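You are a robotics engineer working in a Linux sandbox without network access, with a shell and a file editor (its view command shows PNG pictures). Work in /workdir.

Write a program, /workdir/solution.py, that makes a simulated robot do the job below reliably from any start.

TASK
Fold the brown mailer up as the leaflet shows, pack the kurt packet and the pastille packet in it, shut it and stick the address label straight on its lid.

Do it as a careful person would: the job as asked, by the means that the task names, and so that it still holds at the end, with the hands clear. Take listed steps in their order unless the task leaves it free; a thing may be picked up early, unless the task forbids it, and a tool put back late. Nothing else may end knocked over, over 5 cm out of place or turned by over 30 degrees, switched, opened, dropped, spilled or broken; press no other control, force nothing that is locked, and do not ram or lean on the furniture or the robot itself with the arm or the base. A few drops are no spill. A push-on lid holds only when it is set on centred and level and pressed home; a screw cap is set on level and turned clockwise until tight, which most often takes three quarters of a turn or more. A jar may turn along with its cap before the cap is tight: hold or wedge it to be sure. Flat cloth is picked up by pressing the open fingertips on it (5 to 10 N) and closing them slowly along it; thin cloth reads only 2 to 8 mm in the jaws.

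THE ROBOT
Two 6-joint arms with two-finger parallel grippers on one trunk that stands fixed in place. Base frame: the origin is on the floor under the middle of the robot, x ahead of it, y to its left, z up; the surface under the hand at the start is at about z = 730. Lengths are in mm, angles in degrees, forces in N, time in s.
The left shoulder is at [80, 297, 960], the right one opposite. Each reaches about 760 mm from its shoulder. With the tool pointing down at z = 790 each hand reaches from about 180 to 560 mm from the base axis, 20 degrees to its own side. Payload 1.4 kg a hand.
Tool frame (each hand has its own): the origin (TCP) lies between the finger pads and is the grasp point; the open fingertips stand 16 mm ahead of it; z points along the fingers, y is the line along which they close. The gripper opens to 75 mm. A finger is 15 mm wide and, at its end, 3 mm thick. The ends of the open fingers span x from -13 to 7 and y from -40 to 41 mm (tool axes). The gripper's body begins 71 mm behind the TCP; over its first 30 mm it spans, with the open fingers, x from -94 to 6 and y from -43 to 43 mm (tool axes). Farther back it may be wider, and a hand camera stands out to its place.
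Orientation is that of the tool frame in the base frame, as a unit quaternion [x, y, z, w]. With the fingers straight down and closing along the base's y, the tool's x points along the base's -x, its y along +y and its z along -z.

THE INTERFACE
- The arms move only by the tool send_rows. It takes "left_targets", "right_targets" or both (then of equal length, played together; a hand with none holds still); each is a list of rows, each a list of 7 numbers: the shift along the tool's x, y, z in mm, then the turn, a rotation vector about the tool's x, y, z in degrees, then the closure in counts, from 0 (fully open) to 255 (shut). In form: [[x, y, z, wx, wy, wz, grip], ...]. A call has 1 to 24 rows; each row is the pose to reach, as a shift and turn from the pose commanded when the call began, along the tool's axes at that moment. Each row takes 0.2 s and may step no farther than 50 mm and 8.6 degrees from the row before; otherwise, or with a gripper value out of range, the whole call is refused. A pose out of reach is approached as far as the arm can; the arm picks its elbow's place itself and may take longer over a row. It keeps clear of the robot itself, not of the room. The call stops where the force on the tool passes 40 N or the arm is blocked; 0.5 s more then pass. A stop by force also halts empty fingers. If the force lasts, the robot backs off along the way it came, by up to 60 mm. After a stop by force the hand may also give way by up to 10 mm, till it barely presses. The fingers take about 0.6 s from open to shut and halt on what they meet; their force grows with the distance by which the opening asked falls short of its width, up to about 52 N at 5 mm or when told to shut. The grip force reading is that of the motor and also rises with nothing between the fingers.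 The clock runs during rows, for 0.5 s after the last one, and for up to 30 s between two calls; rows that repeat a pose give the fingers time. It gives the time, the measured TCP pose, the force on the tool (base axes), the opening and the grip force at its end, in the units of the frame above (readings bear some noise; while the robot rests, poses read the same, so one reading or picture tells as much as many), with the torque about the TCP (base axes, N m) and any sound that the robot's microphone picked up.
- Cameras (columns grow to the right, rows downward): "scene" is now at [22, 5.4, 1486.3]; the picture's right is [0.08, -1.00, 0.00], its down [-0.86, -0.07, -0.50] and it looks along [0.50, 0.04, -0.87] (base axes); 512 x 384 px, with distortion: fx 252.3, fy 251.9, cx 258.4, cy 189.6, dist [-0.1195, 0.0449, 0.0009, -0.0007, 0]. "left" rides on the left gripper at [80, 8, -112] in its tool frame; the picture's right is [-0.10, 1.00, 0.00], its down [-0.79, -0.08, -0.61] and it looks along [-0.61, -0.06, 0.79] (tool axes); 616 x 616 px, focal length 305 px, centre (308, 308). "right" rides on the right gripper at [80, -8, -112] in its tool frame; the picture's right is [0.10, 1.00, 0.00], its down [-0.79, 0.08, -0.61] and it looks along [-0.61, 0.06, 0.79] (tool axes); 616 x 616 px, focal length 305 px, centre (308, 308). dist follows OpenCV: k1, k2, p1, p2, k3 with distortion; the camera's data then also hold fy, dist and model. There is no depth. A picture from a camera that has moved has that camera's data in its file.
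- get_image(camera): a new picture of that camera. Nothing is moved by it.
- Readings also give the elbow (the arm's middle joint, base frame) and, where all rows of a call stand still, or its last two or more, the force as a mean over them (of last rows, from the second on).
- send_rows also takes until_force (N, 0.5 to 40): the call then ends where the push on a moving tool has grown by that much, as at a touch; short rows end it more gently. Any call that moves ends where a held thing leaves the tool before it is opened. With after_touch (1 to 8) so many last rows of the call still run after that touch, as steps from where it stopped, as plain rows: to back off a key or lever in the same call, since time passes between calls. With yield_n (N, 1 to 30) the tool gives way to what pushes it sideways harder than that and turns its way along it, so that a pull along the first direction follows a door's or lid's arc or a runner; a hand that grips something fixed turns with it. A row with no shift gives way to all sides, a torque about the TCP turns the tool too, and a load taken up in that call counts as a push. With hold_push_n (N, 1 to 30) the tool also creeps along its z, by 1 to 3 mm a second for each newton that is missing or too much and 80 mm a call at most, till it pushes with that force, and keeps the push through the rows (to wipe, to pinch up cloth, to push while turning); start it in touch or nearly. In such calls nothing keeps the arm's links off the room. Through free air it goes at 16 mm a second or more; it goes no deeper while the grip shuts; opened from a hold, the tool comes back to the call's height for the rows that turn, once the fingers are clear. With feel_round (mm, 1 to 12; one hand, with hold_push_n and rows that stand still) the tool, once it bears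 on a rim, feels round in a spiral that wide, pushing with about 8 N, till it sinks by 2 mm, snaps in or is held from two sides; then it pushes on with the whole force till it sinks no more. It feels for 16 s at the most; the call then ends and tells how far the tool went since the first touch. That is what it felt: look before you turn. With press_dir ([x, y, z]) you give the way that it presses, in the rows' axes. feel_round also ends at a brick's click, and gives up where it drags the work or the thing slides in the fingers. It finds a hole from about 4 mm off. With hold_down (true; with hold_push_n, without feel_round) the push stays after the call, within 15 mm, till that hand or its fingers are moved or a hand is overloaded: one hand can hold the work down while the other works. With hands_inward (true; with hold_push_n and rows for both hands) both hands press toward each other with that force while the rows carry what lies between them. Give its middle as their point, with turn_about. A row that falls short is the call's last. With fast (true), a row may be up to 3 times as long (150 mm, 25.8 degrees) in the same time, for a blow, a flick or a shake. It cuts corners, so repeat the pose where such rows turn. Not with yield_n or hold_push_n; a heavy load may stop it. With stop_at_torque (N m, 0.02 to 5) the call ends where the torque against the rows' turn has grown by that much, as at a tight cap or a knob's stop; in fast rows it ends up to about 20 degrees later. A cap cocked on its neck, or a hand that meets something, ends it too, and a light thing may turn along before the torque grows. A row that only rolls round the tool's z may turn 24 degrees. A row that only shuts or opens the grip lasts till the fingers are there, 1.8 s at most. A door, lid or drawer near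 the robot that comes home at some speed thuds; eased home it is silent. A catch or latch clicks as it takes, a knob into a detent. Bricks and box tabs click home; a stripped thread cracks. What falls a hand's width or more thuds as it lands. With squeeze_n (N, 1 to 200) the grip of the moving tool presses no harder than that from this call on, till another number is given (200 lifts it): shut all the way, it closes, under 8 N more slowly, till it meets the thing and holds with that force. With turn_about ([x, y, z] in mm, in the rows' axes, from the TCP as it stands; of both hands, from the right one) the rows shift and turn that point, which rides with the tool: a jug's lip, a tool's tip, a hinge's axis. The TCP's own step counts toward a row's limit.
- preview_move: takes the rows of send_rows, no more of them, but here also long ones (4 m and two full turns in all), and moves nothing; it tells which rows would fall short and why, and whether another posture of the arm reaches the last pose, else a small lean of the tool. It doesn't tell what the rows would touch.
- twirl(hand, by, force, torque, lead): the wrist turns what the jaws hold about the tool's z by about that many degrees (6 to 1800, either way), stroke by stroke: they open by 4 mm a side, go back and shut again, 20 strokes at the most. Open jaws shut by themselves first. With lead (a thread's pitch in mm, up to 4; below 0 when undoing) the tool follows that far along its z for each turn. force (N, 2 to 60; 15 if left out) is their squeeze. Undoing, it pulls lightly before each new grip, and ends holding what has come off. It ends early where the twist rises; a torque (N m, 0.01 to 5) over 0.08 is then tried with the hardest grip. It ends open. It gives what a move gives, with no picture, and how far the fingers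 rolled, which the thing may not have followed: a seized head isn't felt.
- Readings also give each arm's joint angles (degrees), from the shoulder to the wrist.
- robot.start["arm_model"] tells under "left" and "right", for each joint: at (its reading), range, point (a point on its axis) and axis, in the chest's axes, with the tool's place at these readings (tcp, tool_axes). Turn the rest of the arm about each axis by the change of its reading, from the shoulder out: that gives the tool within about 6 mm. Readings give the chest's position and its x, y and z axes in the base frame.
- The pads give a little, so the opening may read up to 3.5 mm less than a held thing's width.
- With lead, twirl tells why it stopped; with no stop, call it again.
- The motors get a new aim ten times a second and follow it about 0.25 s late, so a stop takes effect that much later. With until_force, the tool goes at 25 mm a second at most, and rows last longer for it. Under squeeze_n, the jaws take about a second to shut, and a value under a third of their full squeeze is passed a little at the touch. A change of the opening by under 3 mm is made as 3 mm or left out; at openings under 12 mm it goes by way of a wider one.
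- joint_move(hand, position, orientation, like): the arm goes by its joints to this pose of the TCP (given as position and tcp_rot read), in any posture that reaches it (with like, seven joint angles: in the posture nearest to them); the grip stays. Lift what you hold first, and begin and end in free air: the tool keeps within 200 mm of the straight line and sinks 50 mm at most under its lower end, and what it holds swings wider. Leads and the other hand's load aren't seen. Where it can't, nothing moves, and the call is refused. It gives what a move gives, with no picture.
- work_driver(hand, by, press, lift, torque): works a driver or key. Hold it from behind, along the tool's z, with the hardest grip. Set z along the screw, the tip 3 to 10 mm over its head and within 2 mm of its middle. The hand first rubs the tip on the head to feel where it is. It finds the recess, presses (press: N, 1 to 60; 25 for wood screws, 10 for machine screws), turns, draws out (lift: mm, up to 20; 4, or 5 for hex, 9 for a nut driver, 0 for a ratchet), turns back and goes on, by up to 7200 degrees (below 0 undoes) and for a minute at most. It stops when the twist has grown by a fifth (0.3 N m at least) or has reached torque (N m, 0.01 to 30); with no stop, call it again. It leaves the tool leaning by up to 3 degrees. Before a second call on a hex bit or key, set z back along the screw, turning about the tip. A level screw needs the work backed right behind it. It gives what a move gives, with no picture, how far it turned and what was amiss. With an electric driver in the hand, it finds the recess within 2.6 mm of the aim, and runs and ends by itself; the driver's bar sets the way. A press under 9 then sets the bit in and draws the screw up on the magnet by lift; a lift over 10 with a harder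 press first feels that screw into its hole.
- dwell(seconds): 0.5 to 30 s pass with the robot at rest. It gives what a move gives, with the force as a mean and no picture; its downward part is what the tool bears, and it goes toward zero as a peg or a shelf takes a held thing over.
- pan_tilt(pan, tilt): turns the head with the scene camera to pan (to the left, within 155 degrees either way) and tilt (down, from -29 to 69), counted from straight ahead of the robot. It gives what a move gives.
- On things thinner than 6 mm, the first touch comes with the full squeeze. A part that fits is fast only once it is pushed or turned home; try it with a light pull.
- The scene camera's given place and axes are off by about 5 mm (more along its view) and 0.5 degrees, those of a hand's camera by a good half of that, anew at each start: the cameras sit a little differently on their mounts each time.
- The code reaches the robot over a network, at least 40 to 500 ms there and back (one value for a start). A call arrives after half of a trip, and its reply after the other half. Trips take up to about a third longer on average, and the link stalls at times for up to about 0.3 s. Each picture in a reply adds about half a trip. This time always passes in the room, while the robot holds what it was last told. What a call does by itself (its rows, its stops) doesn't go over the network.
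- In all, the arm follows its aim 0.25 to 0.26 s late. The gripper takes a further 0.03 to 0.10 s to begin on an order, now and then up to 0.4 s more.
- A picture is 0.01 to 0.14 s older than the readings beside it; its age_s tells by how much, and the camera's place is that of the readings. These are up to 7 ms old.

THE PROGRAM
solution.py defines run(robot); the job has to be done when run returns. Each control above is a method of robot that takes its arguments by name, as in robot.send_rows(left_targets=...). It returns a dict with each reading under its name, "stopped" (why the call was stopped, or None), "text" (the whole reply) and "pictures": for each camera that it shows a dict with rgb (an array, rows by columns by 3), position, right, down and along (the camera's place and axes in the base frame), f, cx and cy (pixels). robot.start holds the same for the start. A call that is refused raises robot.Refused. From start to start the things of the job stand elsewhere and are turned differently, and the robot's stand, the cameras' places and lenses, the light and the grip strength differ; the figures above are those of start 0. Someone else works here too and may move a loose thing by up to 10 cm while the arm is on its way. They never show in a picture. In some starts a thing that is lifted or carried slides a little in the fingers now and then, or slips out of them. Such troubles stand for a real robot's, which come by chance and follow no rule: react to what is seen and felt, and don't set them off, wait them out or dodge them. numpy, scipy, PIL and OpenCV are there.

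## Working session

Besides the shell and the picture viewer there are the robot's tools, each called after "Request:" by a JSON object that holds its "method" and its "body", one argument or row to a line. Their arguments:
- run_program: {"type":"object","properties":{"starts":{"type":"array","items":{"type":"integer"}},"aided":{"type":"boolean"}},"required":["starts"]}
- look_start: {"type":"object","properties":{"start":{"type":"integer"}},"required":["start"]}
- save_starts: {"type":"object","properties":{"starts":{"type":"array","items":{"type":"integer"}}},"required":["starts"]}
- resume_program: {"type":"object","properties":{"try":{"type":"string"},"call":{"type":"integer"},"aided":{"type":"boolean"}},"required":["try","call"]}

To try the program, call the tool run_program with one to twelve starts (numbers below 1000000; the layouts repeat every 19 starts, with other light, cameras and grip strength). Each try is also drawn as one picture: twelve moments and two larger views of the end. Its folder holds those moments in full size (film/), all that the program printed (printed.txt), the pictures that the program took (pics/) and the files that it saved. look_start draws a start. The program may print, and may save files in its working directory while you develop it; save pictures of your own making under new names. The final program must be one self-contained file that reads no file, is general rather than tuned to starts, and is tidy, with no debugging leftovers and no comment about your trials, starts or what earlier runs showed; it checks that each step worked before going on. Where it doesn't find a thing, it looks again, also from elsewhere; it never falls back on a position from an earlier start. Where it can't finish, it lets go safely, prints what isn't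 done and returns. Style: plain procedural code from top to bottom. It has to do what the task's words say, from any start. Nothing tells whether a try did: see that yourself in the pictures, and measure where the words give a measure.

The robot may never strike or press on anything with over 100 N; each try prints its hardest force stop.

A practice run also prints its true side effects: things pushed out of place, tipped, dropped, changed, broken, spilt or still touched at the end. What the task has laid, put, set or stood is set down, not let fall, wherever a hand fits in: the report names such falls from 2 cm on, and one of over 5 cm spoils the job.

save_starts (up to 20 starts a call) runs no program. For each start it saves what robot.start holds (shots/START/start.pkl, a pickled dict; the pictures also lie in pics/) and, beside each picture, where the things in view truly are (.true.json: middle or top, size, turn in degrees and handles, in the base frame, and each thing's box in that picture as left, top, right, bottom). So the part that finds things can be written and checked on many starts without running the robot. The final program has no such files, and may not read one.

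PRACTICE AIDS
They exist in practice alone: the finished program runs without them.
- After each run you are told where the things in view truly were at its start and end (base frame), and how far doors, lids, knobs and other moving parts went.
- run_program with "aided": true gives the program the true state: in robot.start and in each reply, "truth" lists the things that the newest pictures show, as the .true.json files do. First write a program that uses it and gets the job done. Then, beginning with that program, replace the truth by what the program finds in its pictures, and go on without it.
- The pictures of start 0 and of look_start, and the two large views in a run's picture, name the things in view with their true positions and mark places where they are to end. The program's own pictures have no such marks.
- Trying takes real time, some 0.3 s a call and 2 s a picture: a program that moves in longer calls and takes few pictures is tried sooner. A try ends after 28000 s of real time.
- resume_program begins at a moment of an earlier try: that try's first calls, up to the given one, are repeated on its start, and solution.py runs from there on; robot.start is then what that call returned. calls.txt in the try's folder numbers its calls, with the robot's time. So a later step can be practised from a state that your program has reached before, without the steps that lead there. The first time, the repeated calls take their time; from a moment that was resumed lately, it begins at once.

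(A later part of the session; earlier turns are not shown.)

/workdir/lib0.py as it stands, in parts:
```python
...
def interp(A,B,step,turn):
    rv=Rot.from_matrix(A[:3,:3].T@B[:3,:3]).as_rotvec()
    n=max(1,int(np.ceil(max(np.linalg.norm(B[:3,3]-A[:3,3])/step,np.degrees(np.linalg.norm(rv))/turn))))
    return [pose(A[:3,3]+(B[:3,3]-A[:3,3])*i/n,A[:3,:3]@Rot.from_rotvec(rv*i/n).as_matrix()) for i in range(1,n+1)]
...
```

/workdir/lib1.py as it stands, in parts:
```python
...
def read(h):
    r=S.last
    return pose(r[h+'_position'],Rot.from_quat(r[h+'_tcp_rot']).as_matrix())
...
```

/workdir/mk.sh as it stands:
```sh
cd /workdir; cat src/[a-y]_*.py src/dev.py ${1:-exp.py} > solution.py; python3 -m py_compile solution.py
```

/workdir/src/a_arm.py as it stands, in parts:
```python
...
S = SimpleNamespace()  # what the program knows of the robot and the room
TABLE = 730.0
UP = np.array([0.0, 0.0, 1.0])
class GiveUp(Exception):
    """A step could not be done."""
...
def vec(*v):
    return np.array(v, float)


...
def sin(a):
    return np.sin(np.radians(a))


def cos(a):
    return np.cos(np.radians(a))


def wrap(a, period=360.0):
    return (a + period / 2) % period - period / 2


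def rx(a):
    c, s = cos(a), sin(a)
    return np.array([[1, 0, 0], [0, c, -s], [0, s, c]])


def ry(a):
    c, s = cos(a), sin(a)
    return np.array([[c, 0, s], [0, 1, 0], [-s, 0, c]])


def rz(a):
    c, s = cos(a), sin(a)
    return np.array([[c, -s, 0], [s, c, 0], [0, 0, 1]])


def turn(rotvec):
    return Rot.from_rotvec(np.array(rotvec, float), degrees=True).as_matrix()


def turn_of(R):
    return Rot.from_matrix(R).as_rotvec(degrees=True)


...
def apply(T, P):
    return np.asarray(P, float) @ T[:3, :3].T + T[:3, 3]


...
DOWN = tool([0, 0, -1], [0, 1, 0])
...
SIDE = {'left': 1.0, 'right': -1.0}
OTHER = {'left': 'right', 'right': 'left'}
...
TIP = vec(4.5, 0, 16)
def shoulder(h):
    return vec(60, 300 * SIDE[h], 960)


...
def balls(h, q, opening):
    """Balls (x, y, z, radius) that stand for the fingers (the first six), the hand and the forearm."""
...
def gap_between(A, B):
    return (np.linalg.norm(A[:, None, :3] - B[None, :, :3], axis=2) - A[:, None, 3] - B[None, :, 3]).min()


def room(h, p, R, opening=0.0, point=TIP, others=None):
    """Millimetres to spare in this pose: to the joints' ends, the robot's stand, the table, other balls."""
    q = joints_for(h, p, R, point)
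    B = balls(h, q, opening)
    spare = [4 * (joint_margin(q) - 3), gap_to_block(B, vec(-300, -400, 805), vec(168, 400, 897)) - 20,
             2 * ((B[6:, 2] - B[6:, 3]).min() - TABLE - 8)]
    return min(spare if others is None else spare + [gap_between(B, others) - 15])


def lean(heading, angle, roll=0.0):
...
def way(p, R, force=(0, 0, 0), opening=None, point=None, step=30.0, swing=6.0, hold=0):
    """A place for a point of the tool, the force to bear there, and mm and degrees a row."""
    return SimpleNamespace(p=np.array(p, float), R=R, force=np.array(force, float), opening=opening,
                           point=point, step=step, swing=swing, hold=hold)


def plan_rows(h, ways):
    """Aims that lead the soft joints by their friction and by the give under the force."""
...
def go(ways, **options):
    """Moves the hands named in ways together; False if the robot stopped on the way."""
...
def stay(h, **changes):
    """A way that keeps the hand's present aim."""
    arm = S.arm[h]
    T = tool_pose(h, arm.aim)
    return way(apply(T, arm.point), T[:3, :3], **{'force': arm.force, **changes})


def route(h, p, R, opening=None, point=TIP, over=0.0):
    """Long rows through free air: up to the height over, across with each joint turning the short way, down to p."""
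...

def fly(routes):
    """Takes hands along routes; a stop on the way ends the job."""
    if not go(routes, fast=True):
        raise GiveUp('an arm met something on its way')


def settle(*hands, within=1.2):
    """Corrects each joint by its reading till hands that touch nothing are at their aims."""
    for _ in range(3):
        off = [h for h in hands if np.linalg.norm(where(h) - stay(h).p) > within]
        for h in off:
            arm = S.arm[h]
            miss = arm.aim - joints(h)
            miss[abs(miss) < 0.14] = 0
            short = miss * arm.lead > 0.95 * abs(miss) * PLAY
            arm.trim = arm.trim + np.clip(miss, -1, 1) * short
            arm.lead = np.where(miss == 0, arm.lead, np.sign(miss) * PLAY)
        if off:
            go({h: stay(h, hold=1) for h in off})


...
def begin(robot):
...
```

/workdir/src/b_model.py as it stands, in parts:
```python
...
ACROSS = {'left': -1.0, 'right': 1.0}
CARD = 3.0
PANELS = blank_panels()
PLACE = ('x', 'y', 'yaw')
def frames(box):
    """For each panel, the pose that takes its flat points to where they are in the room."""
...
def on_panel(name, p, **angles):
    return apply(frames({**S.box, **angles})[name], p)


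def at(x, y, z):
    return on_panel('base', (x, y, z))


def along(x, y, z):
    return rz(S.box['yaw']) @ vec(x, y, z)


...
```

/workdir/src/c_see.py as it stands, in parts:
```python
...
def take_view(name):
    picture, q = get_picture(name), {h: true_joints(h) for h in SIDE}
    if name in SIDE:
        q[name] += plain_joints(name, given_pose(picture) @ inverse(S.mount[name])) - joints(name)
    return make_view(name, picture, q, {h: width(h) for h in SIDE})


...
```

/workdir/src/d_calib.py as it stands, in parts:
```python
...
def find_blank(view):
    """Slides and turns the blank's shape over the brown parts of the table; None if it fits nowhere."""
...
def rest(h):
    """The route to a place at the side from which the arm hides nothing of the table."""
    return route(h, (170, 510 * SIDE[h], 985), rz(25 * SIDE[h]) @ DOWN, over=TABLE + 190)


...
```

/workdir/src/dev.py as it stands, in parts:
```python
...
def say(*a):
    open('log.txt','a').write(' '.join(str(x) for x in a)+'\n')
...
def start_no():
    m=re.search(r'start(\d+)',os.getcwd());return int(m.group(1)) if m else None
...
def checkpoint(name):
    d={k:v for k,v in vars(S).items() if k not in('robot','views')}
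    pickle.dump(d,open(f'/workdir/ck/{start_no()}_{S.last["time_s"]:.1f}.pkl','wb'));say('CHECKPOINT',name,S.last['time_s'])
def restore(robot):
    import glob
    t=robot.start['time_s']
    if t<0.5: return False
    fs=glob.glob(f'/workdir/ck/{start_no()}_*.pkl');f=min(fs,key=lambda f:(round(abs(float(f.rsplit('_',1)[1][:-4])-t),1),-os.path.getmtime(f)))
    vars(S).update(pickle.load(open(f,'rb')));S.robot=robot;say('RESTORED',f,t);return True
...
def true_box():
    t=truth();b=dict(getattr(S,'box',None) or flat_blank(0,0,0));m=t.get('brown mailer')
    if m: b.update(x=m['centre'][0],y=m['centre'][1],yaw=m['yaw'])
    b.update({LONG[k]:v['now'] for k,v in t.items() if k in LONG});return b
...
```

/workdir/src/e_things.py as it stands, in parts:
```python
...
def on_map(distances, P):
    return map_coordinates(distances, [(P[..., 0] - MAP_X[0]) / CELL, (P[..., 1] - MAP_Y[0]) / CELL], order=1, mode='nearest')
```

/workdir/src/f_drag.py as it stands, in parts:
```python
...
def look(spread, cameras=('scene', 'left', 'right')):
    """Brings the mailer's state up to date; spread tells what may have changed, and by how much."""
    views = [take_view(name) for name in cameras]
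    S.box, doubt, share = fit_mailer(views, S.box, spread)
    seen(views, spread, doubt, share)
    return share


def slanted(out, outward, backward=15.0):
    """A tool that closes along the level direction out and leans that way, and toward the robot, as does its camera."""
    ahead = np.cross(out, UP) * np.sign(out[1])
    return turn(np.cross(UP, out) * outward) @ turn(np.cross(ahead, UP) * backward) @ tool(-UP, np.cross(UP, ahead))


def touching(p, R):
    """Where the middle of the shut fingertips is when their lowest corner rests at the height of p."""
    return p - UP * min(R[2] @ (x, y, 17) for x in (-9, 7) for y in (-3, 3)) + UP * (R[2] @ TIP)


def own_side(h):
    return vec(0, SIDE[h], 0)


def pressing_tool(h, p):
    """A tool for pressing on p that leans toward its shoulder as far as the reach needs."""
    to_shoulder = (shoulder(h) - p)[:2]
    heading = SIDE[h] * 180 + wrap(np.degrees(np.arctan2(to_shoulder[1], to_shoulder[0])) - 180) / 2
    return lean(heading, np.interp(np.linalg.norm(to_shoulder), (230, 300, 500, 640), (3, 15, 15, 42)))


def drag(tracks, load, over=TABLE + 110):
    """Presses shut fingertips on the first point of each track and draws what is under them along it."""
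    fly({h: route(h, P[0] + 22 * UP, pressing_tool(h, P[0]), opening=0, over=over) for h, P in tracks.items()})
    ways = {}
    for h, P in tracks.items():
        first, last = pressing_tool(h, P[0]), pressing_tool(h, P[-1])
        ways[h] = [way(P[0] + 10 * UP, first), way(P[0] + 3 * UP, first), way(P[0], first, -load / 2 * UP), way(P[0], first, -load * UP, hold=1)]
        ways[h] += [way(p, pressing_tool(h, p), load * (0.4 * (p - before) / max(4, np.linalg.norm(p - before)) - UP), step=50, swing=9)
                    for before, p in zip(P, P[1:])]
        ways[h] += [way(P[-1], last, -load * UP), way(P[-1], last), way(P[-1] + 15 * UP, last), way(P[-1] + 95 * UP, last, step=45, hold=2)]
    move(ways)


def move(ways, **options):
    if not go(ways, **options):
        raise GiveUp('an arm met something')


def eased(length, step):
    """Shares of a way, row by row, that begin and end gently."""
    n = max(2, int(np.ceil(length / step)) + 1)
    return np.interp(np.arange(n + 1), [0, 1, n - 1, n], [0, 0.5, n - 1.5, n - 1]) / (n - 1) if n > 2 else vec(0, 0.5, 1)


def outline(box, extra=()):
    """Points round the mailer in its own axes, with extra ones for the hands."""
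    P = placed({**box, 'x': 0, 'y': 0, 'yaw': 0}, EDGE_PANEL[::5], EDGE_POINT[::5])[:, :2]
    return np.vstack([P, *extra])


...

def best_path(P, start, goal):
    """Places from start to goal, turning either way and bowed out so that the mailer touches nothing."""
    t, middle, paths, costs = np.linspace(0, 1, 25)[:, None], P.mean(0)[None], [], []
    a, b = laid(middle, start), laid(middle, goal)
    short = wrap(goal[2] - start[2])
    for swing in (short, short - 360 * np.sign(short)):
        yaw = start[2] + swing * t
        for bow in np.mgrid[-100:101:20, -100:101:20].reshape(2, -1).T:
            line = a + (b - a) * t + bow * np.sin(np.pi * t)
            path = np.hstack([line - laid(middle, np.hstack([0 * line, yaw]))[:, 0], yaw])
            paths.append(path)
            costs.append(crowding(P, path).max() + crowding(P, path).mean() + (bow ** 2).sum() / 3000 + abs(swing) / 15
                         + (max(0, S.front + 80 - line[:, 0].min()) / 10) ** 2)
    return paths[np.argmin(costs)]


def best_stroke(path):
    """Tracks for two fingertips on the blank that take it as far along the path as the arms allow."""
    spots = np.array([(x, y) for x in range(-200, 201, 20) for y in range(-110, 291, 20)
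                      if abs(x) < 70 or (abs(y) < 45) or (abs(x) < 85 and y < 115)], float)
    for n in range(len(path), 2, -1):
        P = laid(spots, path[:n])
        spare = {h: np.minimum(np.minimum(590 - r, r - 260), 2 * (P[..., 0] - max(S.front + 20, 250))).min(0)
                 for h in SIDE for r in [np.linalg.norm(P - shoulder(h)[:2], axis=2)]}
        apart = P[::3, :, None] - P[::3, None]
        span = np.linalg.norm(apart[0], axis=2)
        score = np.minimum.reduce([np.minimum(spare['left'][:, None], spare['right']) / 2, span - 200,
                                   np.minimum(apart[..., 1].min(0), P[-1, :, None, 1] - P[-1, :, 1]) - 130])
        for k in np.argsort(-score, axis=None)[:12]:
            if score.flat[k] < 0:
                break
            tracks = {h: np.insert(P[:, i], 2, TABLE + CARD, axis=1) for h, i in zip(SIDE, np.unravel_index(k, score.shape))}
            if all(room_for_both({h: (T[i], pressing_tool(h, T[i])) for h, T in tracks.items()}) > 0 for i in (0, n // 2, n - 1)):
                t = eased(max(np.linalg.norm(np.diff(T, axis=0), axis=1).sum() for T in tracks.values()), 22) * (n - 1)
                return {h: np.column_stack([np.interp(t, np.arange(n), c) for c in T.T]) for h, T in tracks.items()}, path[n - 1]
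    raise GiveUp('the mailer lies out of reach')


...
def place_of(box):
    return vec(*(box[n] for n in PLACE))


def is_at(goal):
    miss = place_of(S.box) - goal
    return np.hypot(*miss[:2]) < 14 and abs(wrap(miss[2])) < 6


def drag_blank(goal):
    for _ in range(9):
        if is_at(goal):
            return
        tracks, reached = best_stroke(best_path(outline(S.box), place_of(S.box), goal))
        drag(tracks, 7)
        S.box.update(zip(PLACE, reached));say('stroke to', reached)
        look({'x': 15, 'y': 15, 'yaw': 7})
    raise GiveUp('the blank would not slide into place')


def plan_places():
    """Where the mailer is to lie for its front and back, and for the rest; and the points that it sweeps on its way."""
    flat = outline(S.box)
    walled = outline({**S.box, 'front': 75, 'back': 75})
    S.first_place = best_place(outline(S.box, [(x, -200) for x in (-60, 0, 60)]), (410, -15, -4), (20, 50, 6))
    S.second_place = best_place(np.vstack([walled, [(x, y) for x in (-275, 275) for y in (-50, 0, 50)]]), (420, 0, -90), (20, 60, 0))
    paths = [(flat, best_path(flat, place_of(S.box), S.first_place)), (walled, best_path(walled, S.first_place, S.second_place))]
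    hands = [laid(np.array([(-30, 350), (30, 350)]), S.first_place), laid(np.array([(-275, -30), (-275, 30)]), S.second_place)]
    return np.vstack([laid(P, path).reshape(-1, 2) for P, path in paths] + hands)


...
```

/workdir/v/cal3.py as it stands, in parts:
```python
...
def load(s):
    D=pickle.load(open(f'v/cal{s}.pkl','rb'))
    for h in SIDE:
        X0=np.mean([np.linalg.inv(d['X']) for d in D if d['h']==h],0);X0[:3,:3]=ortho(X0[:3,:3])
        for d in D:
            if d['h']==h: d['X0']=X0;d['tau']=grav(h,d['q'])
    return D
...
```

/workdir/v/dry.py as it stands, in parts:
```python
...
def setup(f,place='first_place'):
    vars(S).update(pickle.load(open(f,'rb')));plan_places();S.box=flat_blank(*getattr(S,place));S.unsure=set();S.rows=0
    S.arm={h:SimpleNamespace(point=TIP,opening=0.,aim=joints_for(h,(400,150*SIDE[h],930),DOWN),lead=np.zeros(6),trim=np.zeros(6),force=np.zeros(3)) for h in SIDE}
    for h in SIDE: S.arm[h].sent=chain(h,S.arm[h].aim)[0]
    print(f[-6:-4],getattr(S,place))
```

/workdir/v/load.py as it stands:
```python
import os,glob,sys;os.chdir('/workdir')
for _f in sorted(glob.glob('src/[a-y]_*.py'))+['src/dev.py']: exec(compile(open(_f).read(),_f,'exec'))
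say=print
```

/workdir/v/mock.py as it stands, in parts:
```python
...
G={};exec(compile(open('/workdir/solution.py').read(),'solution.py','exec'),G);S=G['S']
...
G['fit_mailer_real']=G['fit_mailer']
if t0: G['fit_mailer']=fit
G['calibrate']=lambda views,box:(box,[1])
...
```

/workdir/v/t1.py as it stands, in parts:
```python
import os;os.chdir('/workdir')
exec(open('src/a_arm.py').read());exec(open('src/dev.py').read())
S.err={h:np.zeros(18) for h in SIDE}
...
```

```bash
cd /workdir && cat > src/g_fold.py <<'E'


# ---------------------------------------------------------------- creasing

def pin(p, R, load=10):
    """Holds the mailer down with shut fingertips."""
    p = touching(p, R)
    return [way(p + 10 * UP, R), way(p + 3 * UP, R), way(p, R, -load / 2 * UP), way(p, R, -load * UP, hold=1)]


def unpin(h, rise=15):
    at_rest = stay(h, force=(0, 0, 0))
    return [stay(h, force=S.arm[h].force / 2), at_rest, way(at_rest.p + 12 * UP, at_rest.R), way(at_rest.p + rise * UP, at_rest.R, step=45)]


def outward(name):
    return along(*PANELS[name].out)


def finger(R, out, opening):
    """The inner corner of the end of the finger on that side."""
    return vec(4.5, np.sign(R[:, 1] @ out) * opening / 2, 16)


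def bent(name, angle):
    """An inner wall shares its bend with the narrow top strip."""
    return {name: angle / 2, PANELS[name].parent: angle / 2} if name.endswith('inner') else {name: angle}


def swung(name, edge, angle, reach=1.0, under=0.0):
    """A point of a panel, a share of the way from its crease to the given edge, with the panel at this angle."""
    panel, edge = PANELS[name], vec(*edge, CARD / 2)
    p = edge - panel.out * ((edge - panel.crease) @ panel.out) * (1 - reach) - under * UP
    return on_panel(name, p, **bent(name, angle))


def lift_edge(h, name, edge, held, holding, top=60):
    """Presses a finger against a flat panel's edge and raises it by friction, while the other hand holds against it."""
    out, other = outward(name), OTHER[h]
    R, start = slanted(out, 12), swung(name, edge, 0, under=1)
    fly({h: route(h, start + 9 * out + 22 * UP, R, opening=45, point=finger(R, out, 45), over=TABLE + 100),
         other: route(other, held + 24 * UP, holding, opening=0, over=TABLE + 100)})
    acting = [way(start + 9 * out + z * UP, R) for z in (10, 4)] + [way(start + 9 * out, R, -2.5 * UP, hold=1)]
    acting += [way(start + gap * out, R, -2.5 * UP - push * out) for gap, push in ((5, 2.5), (1, 4.5), (0, 7), (0, 7))]
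    for a in np.r_[0, 5, 12, np.linspace(20, top, 5), top]:
        radial, square = cos(a) * out + sin(a) * UP, cos(a) * UP - sin(a) * out
        acting.append(way(swung(name, edge, a, under=0.5), R, -5.5 * radial + min(1.5, a / 15) * square))
    acting += [way(swung(name, edge, top * 0.75), R, -2 * (out + UP)), way(swung(name, edge, top / 2), R),
               way(swung(name, edge, top / 2, 1.4), R)]
    against = pin(held, holding)
    against += [way(against[-1].p, holding, against[-1].force + max(0, -w.force @ out - 1.5) * out) for w in acting[4:]]
    move({h: acting, other: against})
    S.box.update(bent(name, set_angle(top, name)))


def set_angle(most, name=''):
    """Where a crease comes to rest after it has been bent so far."""
    return 0.6 * (most - (28 if name.endswith('inner') else 14))


def push_over(name, edge, R, start, end, force, reach=0.78):
    """Ways for shut fingertips that bend a panel from start to end, and let it spring back."""
    ways = []
    for a in np.linspace(start, end, int((end - start) / 10) + 2):
        p, square = swung(name, edge, a, reach, 4), frames({**S.box, **bent(name, a)})[name][:3, 2]
        ways.append(way(p, R, square * force * a / end))
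    ways.append(way(p, R, square * force * 1.4, hold=1))
    return ways + [way(swung(name, edge, a, reach, 4), R) for a in np.linspace(end, set_angle(end, name) - 12, 5)[1:]]


def sweep(h, name, edge, end, force):
    """Gets under a raised panel with shut fingertips and bends it over."""
    out = outward(name)
    R = slanted(out, 40)
    ways = [way(swung(name, edge, 0, 1.5) + 25 * UP, R, opening=0, point=TIP, swing=8), way(swung(name, edge, 0, 1.2) + 9 * UP, R, hold=1)]
    ways += [way(swung(name, edge, 0, 0.92) + 8 * UP, R)] + push_over(name, edge, R, 25, end, force)
    move({h: ways + [way(ways[-1].p + 25 * out + 25 * UP, R), way(ways[-1].p + 30 * out + 60 * UP, R)]})
    S.box.update(bent(name, set_angle(end, name)))


def raise_back():
    front, back = outward('front'), outward('back')
    lift_edge('left', 'tuck', (0, 308), at(0, 222, CARD), slanted(front, 40, 12))
    move({'right': unpin('right')})
    R, holding = slanted(back, 52, 20), slanted(front, 40, 12)
    fly({'left': route('left', at(0, 330, 25), R, opening=0), 'right': route('right', at(0, 20, 26), holding)})
    ways = [way(at(0, 320, 14), R), way(at(0, 315, 8), R, hold=1), way(at(0, 295, 7), R)]
    for s, a, b in ((228, 3, 2), (222, 9, 6), (215, 16, 11), (210, 23, 16), (205, 30, 21), (200, 37, 25), (170, 42, 22), (140, 47, 18), (110, 52, 14), (80, 57, 9)):
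        ways.append(way(on_panel('lid', (0, 64 + s, -2), back=a, lid=b), R, step=50))
    ways += push_over('back', (0, 127), R, 62, 135, 4)
    move({'left': ways + [way(at(0, 170, 70), R), way(at(0, 230, 130), R)], 'right': pin(at(0, 20, CARD), holding)})
    move({'right': unpin('right')})
    S.box.update(back=73, lid=0)


def raise_front():
    fly({'left': route('left', at(0, 230, 290), slanted(outward('back'), 25))})
    fly({'right': route('right', at(30, -140, 90), slanted(outward('front'), 12)), 'left': route('left', at(0, 10, 290), slanted(outward('back'), 15))})
    lift_edge('right', 'front', (35, -126.3), at(0, 18, CARD), slanted(outward('back'), 6))
    sweep('right', 'front', (35, -126.3), 133, 4)
    move({'left': unpin('left', 90)})


def carry_round():
    """Takes the mailer by its front wall and slides it round till its sides point to the two arms."""
    def grip(place):
        box = {**S.box, **dict(zip(PLACE, place)), 'front': 85}
        return apply(frames(box)['front'], (-35, -104, CARD / 2)), slanted(rz(place[2]) @ vec(0, -1, 0) * [1, 1, 1], 0) * 0 + rz(place[2]) @ ry(-8) @ rx(0) @ DOWN

    p, R = grip(place_of(S.box))
    fly({'right': rest('right'), 'left': route('left', p + 45 * UP, R, opening=45)})
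    move({'left': [way(p + 15 * UP, R), way(p, R, hold=1), way(p, R, opening=0, hold=3)]})
    path = best_path(outline(S.box), place_of(S.box), S.second_place)
    ways = [way(*grip([np.interp(t, np.linspace(0, 1, len(path)), c) for c in path.T]), step=45, swing=8.3) for t in eased(abs(path[-1, 2] - path[0, 2]), 6)]
    p, R = grip(S.second_place)
    move({'left': ways + [way(p, R, hold=2), way(p, R, opening=45, hold=2), way(p + 70 * UP, R, hold=1)]})
    S.box.update(zip(PLACE, S.second_place))


def crease_side(h):
    """Bends a side flap's inner wall over while the outer wall is held flat."""
    s, name = ACROSS[h], h + ' inner'
    lift_edge(h, name, (s * 229.3, -12), at(s * 122, -20, CARD), slanted(-outward(name), 45, 22), top=70)
    sweep(h, name, (s * 229.3, -12), 145, 2)
    move({OTHER[h]: unpin(OTHER[h], 80)})


def fold_ears(h):
    s, other, out = ACROSS[h], OTHER[h], outward(h + ' outer')
    held, holding = at(-s * 45, -15, CARD), slanted(-out, 25, 18)
    for wall, y, R in (('front', -1, slanted(out, 28, 12)), ('back', 1, slanted(out, 35, 25))):
        name, edge = '%s %s ear' % (h, wall), (s * 155.3, y * 102)
        start = swung(name, edge, -22, 0.85, 4)
        routes = {h: route(h, start + 20 * UP, R, opening=0, over=TABLE + 100)}
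        if wall == 'front':
            routes[other] = route(other, held + 24 * UP, holding, opening=0, over=TABLE + 100)
        fly(routes)
        S.box[wall] += 6
        ways = [way(start, R, hold=1), way(swung(name, edge, -8, 0.85, 4), R)] + push_over(name, edge, R, 5, 140, 1.3)
        ways = {h: ways + [way(ways[-1].p + 55 * UP + 15 * out, R)]}
        move({**ways, other: pin(held, holding, 8)} if wall == 'front' else ways)
        S.box.update({name: 74, wall: S.box[wall] - 6})
    move({other: unpin(other, 90)})
E
python3 - <<'E'
s=open('/workdir/src/g_fold.py').read()
s=s.replace("slanted(rz(place[2]) @ vec(0, -1, 0) * [1, 1, 1], 0) * 0 + rz(place[2]) @ ry(-8) @ rx(0) @ DOWN","rz(place[2]) @ ry(-8) @ DOWN")
open('/workdir/src/g_fold.py','w').write(s)
s=open('/workdir/src/f_drag.py').read()
i=s.index('def pressing_tool');j=s.index('def drag(')
s=s[:i]+'''def pressing_tool(h, p):
    """A tool for pressing on p that leans to its own side, where it grips best, and as far back as the reach needs."""
    ahead = p[0] - shoulder(h)[0]
    return slanted(own_side(h), np.interp(SIDE[h] * p[1], (200, 330), (40, 20)), np.interp(ahead, (220, 330, 420, 540), (0, 15, 15, 35)))


'''+s[j:]
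s=s.replace("""        ways[h] = [way(P[0] + 10 * UP, first), way(P[0] + 3 * UP, first), way(P[0], first, -load / 2 * UP), way(P[0], first, -load * UP, hold=1)]
""","""        P = np.array([touching(p, pressing_tool(h, p)) for p in P])
        ways[h] = pin(P[0] * 2 - touching(P[0], first), first, load)
""")
open('/workdir/src/f_drag.py','w').write(s)
E
cat > v/d1.py <<'E'
exec(open('/workdir/v/dry.py').read())
for f in sys.argv[1:]:
    setup(f'v/survey{f}.pkl');raise_back();raise_front();carry_round()
    for h in('right','left'): crease_side(h)
    for h in('right','left'): fold_ears(h)
    print(S.rows)
E
python3 v/d1.py 21 29
```

```text
21 [410.  -27.5  -4. ]
    lift_edge 52 rows 20 {'rarms': 14, 'larms': 14}
    carry_round 116 rows 27 {'lbox': -18}
    sweep 77 rows 31 {'robst': -15}
    lift_edge 41 rows 10 {'larms': 6, 'rarms': 6}
    fold_ears 141 rows 26 {'rbox': 5}
    fold_ears 141 rows 26 {'rbox': 4}
    fold_ears 141 rows 26 {'lbox': 3}
    fold_ears 143 rows 5 {'rbox': 2}
601
29 [410.   47.5  -4. ]
    lift_edge 41 rows 11 {'rjoint': 5}
    lift_edge 52 rows 20 {'rarms': 11, 'larms': 11}
    sweep 77 rows 29 {'robst': -21}
    carry_round 116 rows 27 {'lbox': -16}
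    sweep 77 rows 31 {'robst': -21}
    lift_edge 41 rows 10 {'larms': 9, 'rarms': 9}
    fold_ears 137 rows 8 {'rstand': 16}
    fold_ears 141 rows 26 {'rstand': 15}
    fold_ears 141 rows 26 {'rbox': 5}
    fold_ears 137 rows 6 {'lstand': 15}
    fold_ears 141 rows 26 {'lstand': 15, 'rbox': 4}
    fold_ears 141 rows 26 {'lbox': 3}
    fold_ears 143 rows 5 {'rbox': 2}
604
```

```bash
cd /workdir && python3 - <<'E'
s=open('src/f_drag.py').read()
s=s.replace("""        P = np.array([touching(p, pressing_tool(h, p)) for p in P])
        ways[h] = pin(P[0] * 2 - touching(P[0], first), first, load)
""","""        ways[h] = pin(P[0], first, load)
        P = np.array([touching(p, pressing_tool(h, p)) for p in P])
""")
s=s.replace("ways[h] += [way(P[-1], last, -load * UP), way(P[-1], last),","ways[h] += [way(P[-1], last, ways[h][-1].force, hold=1), way(P[-1], last, -load / 3 * UP), way(P[-1], last),")
s=s.replace("[(x, -200) for x in (-60, 0, 60)]","[(x, -205) for x in (-60, 0, 60)]").replace("for x in (-275, 275) for y in (-50, 0, 50)]]), (420, 0, -90), (20, 60, 0))","for x in (-310, 310) for y in (-90, -20, 30)]]), (430, 0, -90), (12, 70, 0))")
s=s.replace("""        S.box.update(zip(PLACE, reached));say('stroke to', reached)
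        look({'x': 15, 'y': 15, 'yaw': 7})
""","""        S.box.update(zip(PLACE, place_of(S.box) + 0.85 * (reached - place_of(S.box))));say('stroke to', reached)
        if look({'x': 20, 'y': 20, 'yaw': 10}) < 0.6:
            fly({h: rest(h) for h in SIDE})
            S.box = find_blank(take_view('scene')) or S.box;say('found anew',place_of(S.box))
""")
s=s.replace("return np.hypot(*miss[:2]) < 14 and abs(wrap(miss[2])) < 6","return np.hypot(*miss[:2]) < 20 and abs(wrap(miss[2])) < 7")
open('src/f_drag.py','w').write(s)
s=open('src/a_arm.py').read()
s=s.replace("""             2 * ((B[6:, 2] - B[6:, 3]).min() - TABLE - 8)]
""","""             2 * ((B[6:, 2] - B[6:, 3]).min() - TABLE - 8)]
    low = B[B[:, 2] - B[:, 3] < TABLE + 82]
    spare += list(on_map(S.clear, low) - low[:, 3])
""")
open('src/a_arm.py','w').write(s)
s=open('src/g_fold.py').read()
i=s.index('def push_over');j=s.index('def raise_back')
s=s[:i]+'''def push_over(name, edge, tools, start, end, force, reach=0.78):
    """Ways for shut fingertips that bend a panel from start to end and let it spring back; the tool goes from one to the other."""
    def tool_at(a):
        return tools[0] @ turn(turn_of(tools[0].T @ tools[-1]) * np.clip((a - start) / (end - start), 0, 1))

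    ways = []
    for a in np.linspace(start, end, int((end - start) / 10) + 2):
        p, square = swung(name, edge, a, reach, 4), frames({**S.box, **bent(name, a)})[name][:3, 2]
        ways.append(way(p, tool_at(a), square * force * a / end))
    ways.append(way(p, tools[-1], square * force * 1.4, hold=1))
    return ways + [way(swung(name, edge, a, reach, 4), tool_at(a)) for a in np.linspace(end, set_angle(end, name) - 12, 5)[1:]]


def sweep(h, name, edge, end, force):
    """Gets under a raised panel with shut fingertips and bends it over."""
    out = outward(name)
    R = slanted(out, 25)
    ways = [way(swung(name, edge, 0, 1.3) + 22 * UP, R, opening=0, point=TIP, hold=1), way(swung(name, edge, 0, 1.15) + 10 * UP, R)]
    ways += [way(swung(name, edge, 0, 0.92) + 10 * UP, R)] + push_over(name, edge, (R, slanted(out, 45)), 25, end, force)
    move({h: ways + [way(ways[-1].p + 12 * out + 25 * UP, ways[-1].R), way(ways[-1].p + 12 * out + 65 * UP, R)]})
    S.box.update(bent(name, set_angle(end, name)))


'''+s[j:]
s=s.replace("push_over('back', (0, 127), R, 62","push_over('back', (0, 127), [R], 62").replace("push_over(name, edge, R, 5, 140","push_over(name, edge, [R], 5, 140")
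s=s.replace("at(0, 222, CARD), slanted(front, 40, 12)","at(0, 216, CARD), slanted(front, 45, 12)").replace("at(s * 122, -20, CARD), slanted(-outward(name), 45, 22)","at(s * 120, -30, CARD), slanted(-outward(name), 48, 22)")
s=s.replace("(s * 229.3, -12)","(s * 229.3, 0)").replace("slanted(out, 28, 12)","slanted(out, 30, 8)")
open('src/g_fold.py','w').write(s)
E
python3 v/d1.py 21 29 24
```

```text
21 [410.  -27.5  -4. ]
    lift_edge 52 rows 20 {'rarms': 14, 'larms': 14}
    carry_round 119 rows 27 {'lbox': -15}
    lift_edge 41 rows 10 {'larms': 6, 'rarms': 6}
    fold_ears 144 rows 26 {'rbox': 5}
    fold_ears 144 rows 26 {'rbox': 4}
    fold_ears 144 rows 26 {'lbox': 3}
    fold_ears 146 rows 5 {'rbox': 2}
595
29 [400.   47.5  -4. ]
    lift_edge 52 rows 20 {'rarms': 11, 'larms': 11}
    carry_round 114 rows 12 {'rarms': 13, 'larms': 13}
    carry_round 119 rows 27 {'lbox': -34}
    lift_edge 41 rows 10 {'larms': 6, 'rarms': 6}
    fold_ears 144 rows 26 {'rbox': 5}
    fold_ears 144 rows 26 {'rbox': 4}
    fold_ears 144 rows 26 {'lbox': 3}
    fold_ears 146 rows 5 {'rbox': 2}
597
24 [410. -15.  -4.]
    carry_round 119 rows 27 {'lbox': -21}
    lift_edge 41 rows 10 {'larms': 7, 'rarms': 7}
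    fold_ears 144 rows 26 {'rbox': 5}
    fold_ears 144 rows 26 {'rbox': 4}
    fold_ears 144 rows 26 {'lbox': 3}
    fold_ears 146 rows 5 {'rbox': 2}
595
```

```bash
cd /workdir && python3 - <<'E'
s=open('src/a_arm.py').read()
i=s.index('def fly(routes)');j=s.index('def settle')
s=s[:i]+'''def fly(routes):
    """Takes hands along routes; one of two waits for the other where they would come too close."""
    if len(routes) == 2:
        bodies = {h: [balls(h, arm.aim, arm.opening) for arm in [S.arm[h]] + plan_rows(h, routes[h])] for h in SIDE}

        def gap(choice):
            late, wait = choice
            A, B = bodies[late][:1] * wait + bodies[late], bodies[OTHER[late]]
            return min(30, *(gap_between(A[min(i, len(A) - 1)], B[min(i, len(B) - 1)]) for i in range(1, max(len(A), len(B))))) - wait / 2

        late, wait = max(((h, wait) for wait in (0, 2, 4, 7, 11) for h in SIDE), key=gap)
        routes = {**routes, late: [stay(late)] * wait + routes[late]}
    if not go(routes, fast=True):
        raise GiveUp('an arm met something on its way')


'''+s[j:]
open('src/a_arm.py','w').write(s)
E
cat > exp.py <<'E'
P4={'x':4,'y':4,'yaw':2}
def chk(spread,**least):
    move({h:stay(h,hold=1) for h in SIDE});look({**P4,**spread});t=true_box()
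    for n,v in least.items():
        if t[n.replace('_',' ')]<v: raise GiveUp('truth says '+n)
def s_back(): raise_back();chk({'back':12,'lid':12,'tuck':12},back=50)
def s_front(): raise_front();chk({'front':12,'back':4,'lid':4},front=50)
def s_carry(): carry_round();chk({'x':12,'y':12,'yaw':6,'front':6,'back':4,'lid':4,'tuck':4})
def side(h): crease_side(h);chk({h+' top':12,h+' inner':12,h+' outer':4})
def ears(h): fold_ears(h);chk({h+' front ear':15,h+' back ear':15,'front':5,'back':5,'lid':4})
STEPS=[('ready',get_ready),('back',s_back),('front',s_front),('carry',s_carry),('sideR',lambda:side('right')),('sideL',lambda:side('left')),('earsR',lambda:ears('right')),('earsL',lambda:ears('left'))]
def work():
    for k,(name,f) in enumerate(STEPS):
        if k<getattr(S,'stage',0): continue
        S.trace=0 if k==0 else 4 if start_no()==41 else 99
        f();S.stage=k+1;checkpoint(name)
def run(robot):
    begin(robot);restore(robot)
    try: work()
    except GiveUp as e: say('GAVE UP',e)
E
python3 - <<'E'
s=open('/workdir/v/mock.py').read()
s=s.replace("if t0: G['fit_mailer']=fit","""_fb=G['find_blank']
def fb(v):
    b=_fb(v);G['fit_mailer']=fit;return b
G['find_blank']=fb
if t0: G['fit_mailer']=fit
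G['true_box']=lambda:dict(S.box)
_ft=G['find_thing']
def ft(view,name,floor=730,near=None):
    if name in getattr(S,'things',{}) and S.things[name]: return S.things[name]
    t=pickle.load(open('/workdir/v/layouts.pkl','rb'))[int(start)%19][name.replace('label','address label')]
    return G['SimpleNamespace'](top=np.r_[t['centre'][:2],730+G['LOOKS'][name].height],yaw=t['yaw'])
G['find_thing']=ft""")
open('/workdir/v/mock.py','w').write(s)
E
sh mk.sh; for s in 41 56; do python3 v/mock.py $s 2>&1 | tail -9; grep -aE "stroke|places|park" /tmp/mock_start$s/log.txt; done
```

```text
mock ok: 228 s, 128 calls, 44 pictures
places [410. -15.  -4.] [436.  35. -90.]
park kurt packet [394. 370. 751.] [370. 410. 751.]
stroke to [410. -15.  -4.]
stroke to [410. -15.  -4.]
mock ok: 189 s, 67 calls, 44 pictures
places [410. -15.  -4.] [430.  35. -90.]
park pastille packet [337. 253. 748.] [430. 410. 748.]
stroke to [410. -15.  -4.]
stroke to [410. -15.  -4.]
```

```bash
cd /workdir && python3 - <<'E'
s=open('src/f_drag.py').read()
s=s.replace("def best_path(P, start, goal):","def best_path(P, start, goal, share=1.0):").replace("np.linspace(0, 1, 25)[:, None], P.mean(0)","np.linspace(0, share, 25)[:, None], P.mean(0)")
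s=s.replace("for h, T in tracks.items()}, path[n - 1]","for h, T in tracks.items()}, path[round(0.87 * (n - 1))]")
s=s.replace("best_path(outline(S.box), place_of(S.box), goal))\n        drag(tracks, 7)","best_path(outline(S.box), place_of(S.box), goal, 1.12))\n        drag(tracks, 6)")
s=s.replace("S.box.update(zip(PLACE, place_of(S.box) + 0.85 * (reached - place_of(S.box))))","S.box.update(zip(PLACE, reached))")
open('src/f_drag.py','w').write(s)
E
sh mk.sh; for s in 56; do python3 v/mock.py $s 2>&1 | tail -9; grep -aE "stroke|places|park" /tmp/mock_start$s/log.txt; done
```

```text
mock ok: 189 s, 67 calls, 44 pictures
places [410. -15.  -4.] [430.  35. -90.]
park pastille packet [337. 253. 748.] [430. 410. 748.]
stroke to [385.2 -30.7 -23. ]
stroke to [409.5 -15.4  -4.4]
```

Request:
{"method": "run_program", "body": {
  "starts": [41,56],
  "aided": true
}}

```text
start 41: the program ran to its end; ended at 99 s after 68 calls; force stops 0; side effects: none; picture: runs/029_start41/film.png
truly, at the start (base frame, mm): brown mailer middle [503.0, -78.0, 731.0], turned 48.0 degrees; kurt packet middle [394.0, 370.0, 740.0], turned 1.0 degrees; brown mailer inside top [500.0, -76.0, 733.0], turned 48.0 degrees; pastille packet middle [515.0, 479.0, 739.0], turned -69.0 degrees; address label middle [405.0, -359.0, 805.0], turned -104.0 degrees; brown mailer tuck flap middle [297.0, 110.0, 731.0], turned to -0.0 degrees (shut 90.0, open 0.0); label feeder middle [437.0, -367.0, 767.0], turned -104.0 degrees; brown mailer lid middle [364.0, 50.0, 731.0], turned to -0.0 degrees (shut 90.0, open 0.0); brown mailer right lid wing middle [437.0, 132.0, 731.0], turned to 0.0 degrees (shut 90.0, open 0.0); brown mailer left lid wing middle [288.0, -31.0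, 731.0], turned to 0.0 degrees (shut 90.0, open 0.0); brown mailer back wall middle [433.0, -14.0, 731.0], turned to -0.0 degrees (shut 90.0, open 0.0); brown mailer left inner wall middle [369.0, -225.0, 731.0], turned to 0.0 degrees (shut 90.0, open 0.0); brown mailer right back ear middle [517.0, 76.0, 731.0], turned to 0.0 degrees (shut 90.0, open 0.0); brown mailer left wall top middle [392.0, -200.0, 731.0], turned to 0.0 degrees (shut 90.0, open 0.0); brown mailer left back ear middle [350.0, -106.0, 731.0], turned to 0.0 degrees (shut 90.0, open 0.0); brown mailer left front ear middle [489.0, -233.0, 731.0], turned to -0.0 degrees (shut 90.0, open 0.0)
truly, at the end (base frame, mm): brown mailer middle [426.0, -22.0, 732.0], turned 0.0 degrees; kurt packet middle [380.0, 393.0, 740.0], turned 0.0 degrees; brown mailer inside top [426.0, -18.0, 733.0], turned 0.0 degrees; pastille packet middle [515.0, 479.0, 739.0], turned -69.0 degrees; address label middle [405.0, -359.0, 805.0], turned -104.0 degrees; brown mailer back wall middle [426.0, 73.0, 731.0], turned to -0.0 degrees (shut 90.0, open 0.0); brown mailer front wall middle [427.0, -118.0, 732.0], turned to 0.2 degrees (shut 90.0, open 0.0); brown mailer right outer wall middle [556.0, -21.0, 732.0], turned to 0.0 degrees (shut 90.0, open 0.0); brown mailer left outer wall middle [296.0, -23.0, 732.0], turned to 0.0 degrees (shut 90.0, open 0.0); brown mailer tuck flap middle [424.0, 257.0, 732.0], turned to 0.1 degrees (shut 90.0, open 0.0); brown mailer right back ear middle [549.0, 73.0, 732.0], turned to 0.3 degrees (shut 90.0, open 0.0); brown mailer left back ear middle [302.0, 71.0, 732.0], turned to 0.3 degrees (shut 90.0, open 0.0); brown mailer lid middle [425.0, 167.0, 732.0], turned to 0.0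 degrees (shut 90.0, open 0.0); brown mailer right front ear middle [551.0, -116.0, 732.0], turned to 0.3 degrees (shut 90.0, open 0.0); brown mailer right wall top middle [591.0, -21.0, 732.0], turned to -0.0 degrees (shut 90.0, open 0.0); brown mailer left front ear middle [304.0, -118.0, 732.0], turned to 0.2 degrees (shut 90.0, open 0.0)
truly, parts that move: brown mailer tuck flap turns from 90 (shut) to 0 (open) degrees: -0 at the start, -0 to 0.3 on the way, 0.1 at the end; brown mailer lid turns from 90 (shut) to 0 (open) degrees: -0 at the start, -0 to 0.1 on the way, 0 at the end; brown mailer right lid wing turns from 90 (shut) to 0 (open) degrees: 0 at the start, 0 to 0.2 on the way, 0.2 at the end; brown mailer left lid wing turns from 90 (shut) to 0 (open) degrees: 0 at the start, 0 to 0.2 on the way, 0.2 at the end; brown mailer back wall turns from 90 (shut) to 0 (open) degrees: -0 at the start, -0.1 to -0 on the way, -0 at the end; brown mailer left inner wall turns from 90 (shut) to 0 (open) degrees: 0 at the start, 0 to 0 on the way, 0 at the end; brown mailer right back ear turns from 90 (shut) to 0 (open) degrees: 0 at the start, 0 to 0.3 on the way, 0.3 at the end; brown mailer left wall top turns from 90 (shut) to 0 (open) degrees: 0 at the start, 0 to 0 on the way, -0 at the end

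start 56: the program ran to its end; ended at 50 s after 32 calls; force stops 1, the hardest at 40 N; side effects: none; picture: runs/029_start56/film.png
truly, at the start (base frame, mm): brown mailer middle [443.0, 67.0, 731.0], turned -123.0 degrees; kurt packet middle [291.0, 396.0, 740.0], turned -94.0 degrees; brown mailer inside top [446.0, 65.0, 733.0], turned -123.0 degrees; pastille packet middle [337.0, 253.0, 739.0], turned 94.0 degrees; address label middle [480.0, -373.0, 805.0], turned -71.0 degrees; brown mailer right front ear middle [296.0, 15.0, 731.0], turned to -0.0 degrees (shut 90.0, open 0.0); brown mailer right inner wall middle [333.0, -99.0, 731.0], turned to 0.0 degrees (shut 90.0, open 0.0); brown mailer right wall top middle [352.0, -71.0, 731.0], turned to 0.0 degrees (shut 90.0, open 0.0); brown mailer right outer wall middle [371.0, -42.0, 731.0], turned to 0.0 degrees (shut 90.0, open 0.0); brown mailer front wall middle [363.0, 119.0, 731.0], turned to 0.0 degrees (shut 90.0, open 0.0); brown mailer right back ear middle [453.0, -88.0, 731.0], turned to 0.0 degrees (shut 90.0, open 0.0); brown mailer left front ear middle [432.0, 222.0, 731.0], turned to -0.0 degrees (shut 90.0, open 0.0); brown mailer back wall middle [522.0, 14.0, 731.0], turned to -0.0 degrees (shut 90.0, open 0.0); brown mailer left outer wall middle [514.0, 175.0, 731.0], turned to 0.0 degrees (shut 90.0, open 0.0); brown mailer left wall top middle [533.0, 204.0, 731.0], turned to 0.0 degrees (shut 90.0, open 0.0); brown mailer right lid wing middle [541.0, -130.0, 731.0], turned to 0.0 degrees (shut 90.0, open 0.0)
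truly, at the end (base frame, mm): brown mailer middle [359.0, 2.0, 731.0], turned -78.0 degrees; kurt packet middle [291.0, 396.0, 740.0], turned -94.0 degrees; brown mailer inside top [363.0, 3.0, 733.0], turned -78.0 degrees; pastille packet middle [440.0, 409.0, 739.0], turned 96.0 degrees; address label middle [480.0, -373.0, 805.0], turned -71.0 degrees; brown mailer left back ear middle [425.0, 143.0, 732.0], turned to 0.1 degrees (shut 90.0, open 0.0); brown mailer left outer wall middle [331.0, 129.0, 732.0], turned to 0.0 degrees (shut 90.0, open 0.0); brown mailer right inner wall middle [401.0, -192.0, 732.0], turned to 0.1 degrees (shut 90.0, open 0.0); brown mailer back wall middle [452.0, 22.0, 732.0], turned to 0.0 degrees (shut 90.0, open 0.0); brown mailer right back ear middle [477.0, -99.0, 732.0], turned to 0.1 degrees (shut 90.0, open 0.0); brown mailer right wall top middle [393.0, -159.0, 732.0], turned to -0.1 degrees (shut 90.0, open 0.0); brown mailer left wall top middle [324.0, 163.0, 732.0], turned to -0.0 degrees (shut 90.0, open 0.0); brown mailer right outer wall middle [386.0, -125.0, 732.0], turned to 0.0 degrees (shut 90.0, open 0.0); brown mailer left inner wall middle [317.0, 197.0, 732.0], turned to 0.0 degrees (shut 90.0, open 0.0); brown mailer left lid wing middle [522.0, 150.0, 732.0], turned to 0.1 degrees (shut 90.0, open 0.0); brown mailer right lid wing middle [568.0, -66.0, 732.0], turned to 0.2 degrees (shut 90.0, open 0.0)
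truly, parts that move: brown mailer right front ear turns from 90 (shut) to 0 (open) degrees: -0 at the start, -0 to -0 on the way, -0 at the end; brown mailer right inner wall turns from 90 (shut) to 0 (open) degrees: 0 at the start, 0 to 0.1 on the way, 0.1 at the end; brown mailer right wall top turns from 90 (shut) to 0 (open) degrees: 0 at the start, -0.1 to 0 on the way, -0.1 at the end; brown mailer right outer wall turns from 90 (shut) to 0 (open) degrees: 0 at the start, 0 to 0 on the way, 0 at the end; brown mailer front wall turns from 90 (shut) to 0 (open) degrees: 0 at the start, 0 to 0 on the way, 0 at the end; brown mailer right back ear turns from 90 (shut) to 0 (open) degrees: 0 at the start, 0 to 0.1 on the way, 0.1 at the end; brown mailer left front ear turns from 90 (shut) to 0 (open) degrees: -0 at the start, -0 to -0 on the way, -0 at the end; brown mailer back wall turns from 90 (shut) to 0 (open) degrees: -0 at the start, -0 to -0 on the way, 0 at the end
```

```bash
cd /workdir; for d in $(ls -d runs/029_*); do echo == $d; cut -c1-190 $d/log.txt | head -90; done
```

```text
== runs/029_start41
shares [0.81, 0.96, 0.96, 0.95, 0.78, 0.94, 0.99, 0.81, 0.93, 0.86, 0.82, 0.62, 0.64, 0.69, 0.73]
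places [410. -15.  -4.] [430.   52.5 -90. ]
park kurt packet [381. 368. 751.] [360. 400. 751.]
stroke to [411.9 -16.6  -3. ]
  LOOK 1 t50 share 0.30 x 400±1.0(439) y -21±0.4(-30) yaw 2±0.2(11)
found anew [436.6 -27.   11.3]
stroke to [410.5 -15.3  -3.7]
  LOOK 2 t62 share 0.74 x 428±0.3(431) y -19±0.1(-22) yaw 4±0.1(3)
stroke to [410.4 -15.1  -3.8]
  LOOK 3 t70 share 0.70 x 422±0.3(426) y -17±0.1(-20) yaw 1±0.1(0)
CHECKPOINT ready 69.5
    row4 t74.5 l aim[  0 317   0] off[-3  0  1] w44 r aim[  0 216   6] off[-3  2  6] w0 box [426, -20, 732] 0.0 {}
    row8 t76.1 l aim[  0 308   0] off[-2 -4  1] w45 r aim[  0 216   6] off[-4  9  6] w0 box [427, -19, 732] 0.0 {}
    row12 t77.6 l aim[  0 305  20] off[  0 -19   0] w45 r aim[  0 216   6] off[-3 10  7] w0 box [427, -19, 732] 0.0 {}
    row16 t79.0 l aim[  0 280  50] off[-10 -20  -7] w45 r aim[  0 216   6] off[-3 10  7] w0 box [427, -19, 732] 0.0 {}
    row20 t80.4 l aim[  0 320  41] off[ 1 -5 -1] w45 r aim[  0 216   6] off[-1  8  6] w0 box [427, -19, 732] 0.0 {}
    row4 t82.3 r aim[  0 216  21] off[-4  1 -7] w0 box [427, -19, 732] 0.0 {}
    row4 t85.3 l aim[  0 295   7] off[-3 -1  0] w0 r aim[ 0 20  6] off[-2 -2  3] w0 box [426, -23, 731] 0.0 {}
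    row8 t86.8 l aim[  0 238 116] off[ 4 -2  6] w0 r aim[ 0 20  6] off[-2 -2  3] w0 box [426, -23, 731] 0.0 {}
    row12 t88.3 l aim[  0 143 116] off[-5 -3 -3] w0 r aim[ 0 20  6] off[-2 -2  3] w0 box [426, -23, 731] 0.0 {}
    row16 t89.9 l aim[ 0 84 47] off[ 4 -9 12] w0 r aim[ 0 20  6] off[-2 -2  3] w0 box [426, -23, 731] 0.0 {}
    row20 t91.4 l aim[ 0 53 50] off[-3 -8  4] w0 r aim[ 0 20  6] off[-2 -2  3] w0 box [426, -23, 731] 0.0 {}
    row24 t92.9 l aim[ 0 32 39] off[-9 -4 -8] w0 r aim[ 0 20  6] off[-2 -2  3] w0 box [426, -23, 731] 0.0 {}
    row28 t94.3 l aim[ 0 77 49] off[ 1  1 -1] w0 r aim[ 0 20  6] off[-2 -2  3] w0 box [426, -23, 731] 0.0 {}
    row32 t96.3 l aim[  0 230 130] off[10  3  2] w0 r aim[ 0 20  6] off[-2 -2  3] w0 box [426, -23, 731] 0.0 {}
    row4 t97.8 r aim[ 0 20 21] off[ 0 -1  1] w0 box [426, -22, 732] 0.0 {}
    row4 t98.8 l aim[  0 230 130] off[2 2 3] w0 r aim[ 0 20 21] off[-1 -2  1] w0 box [426, -22, 732] 0.0 {}
  LOOK 4 t99 share 0.67 x 422±0.5(426) y -19±0.4(-22) yaw 1±0.2(0) back 1±1.7(-0) lid 9±2.5(0) tuck -24±0.9(0)
GAVE UP truth says back
== runs/029_start56
shares [1.0, 1.0, 0.98, 0.92, 0.66, 0.95, 0.99, 0.95, 0.99, 0.97, 0.91, 0.85, 0.87, 0.88, 0.9]
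places [410. -15.  -4.] [430.  35. -90.]
park pastille packet [339. 257. 748.] [430. 410. 748.]
  TEXT 50.0 ['stopped in row 19 (right hand): the force on the tool passed its limit at 40 N (the readings are from after the stop); the commanded pose is now the measured one']
GAVE UP an arm met something
```

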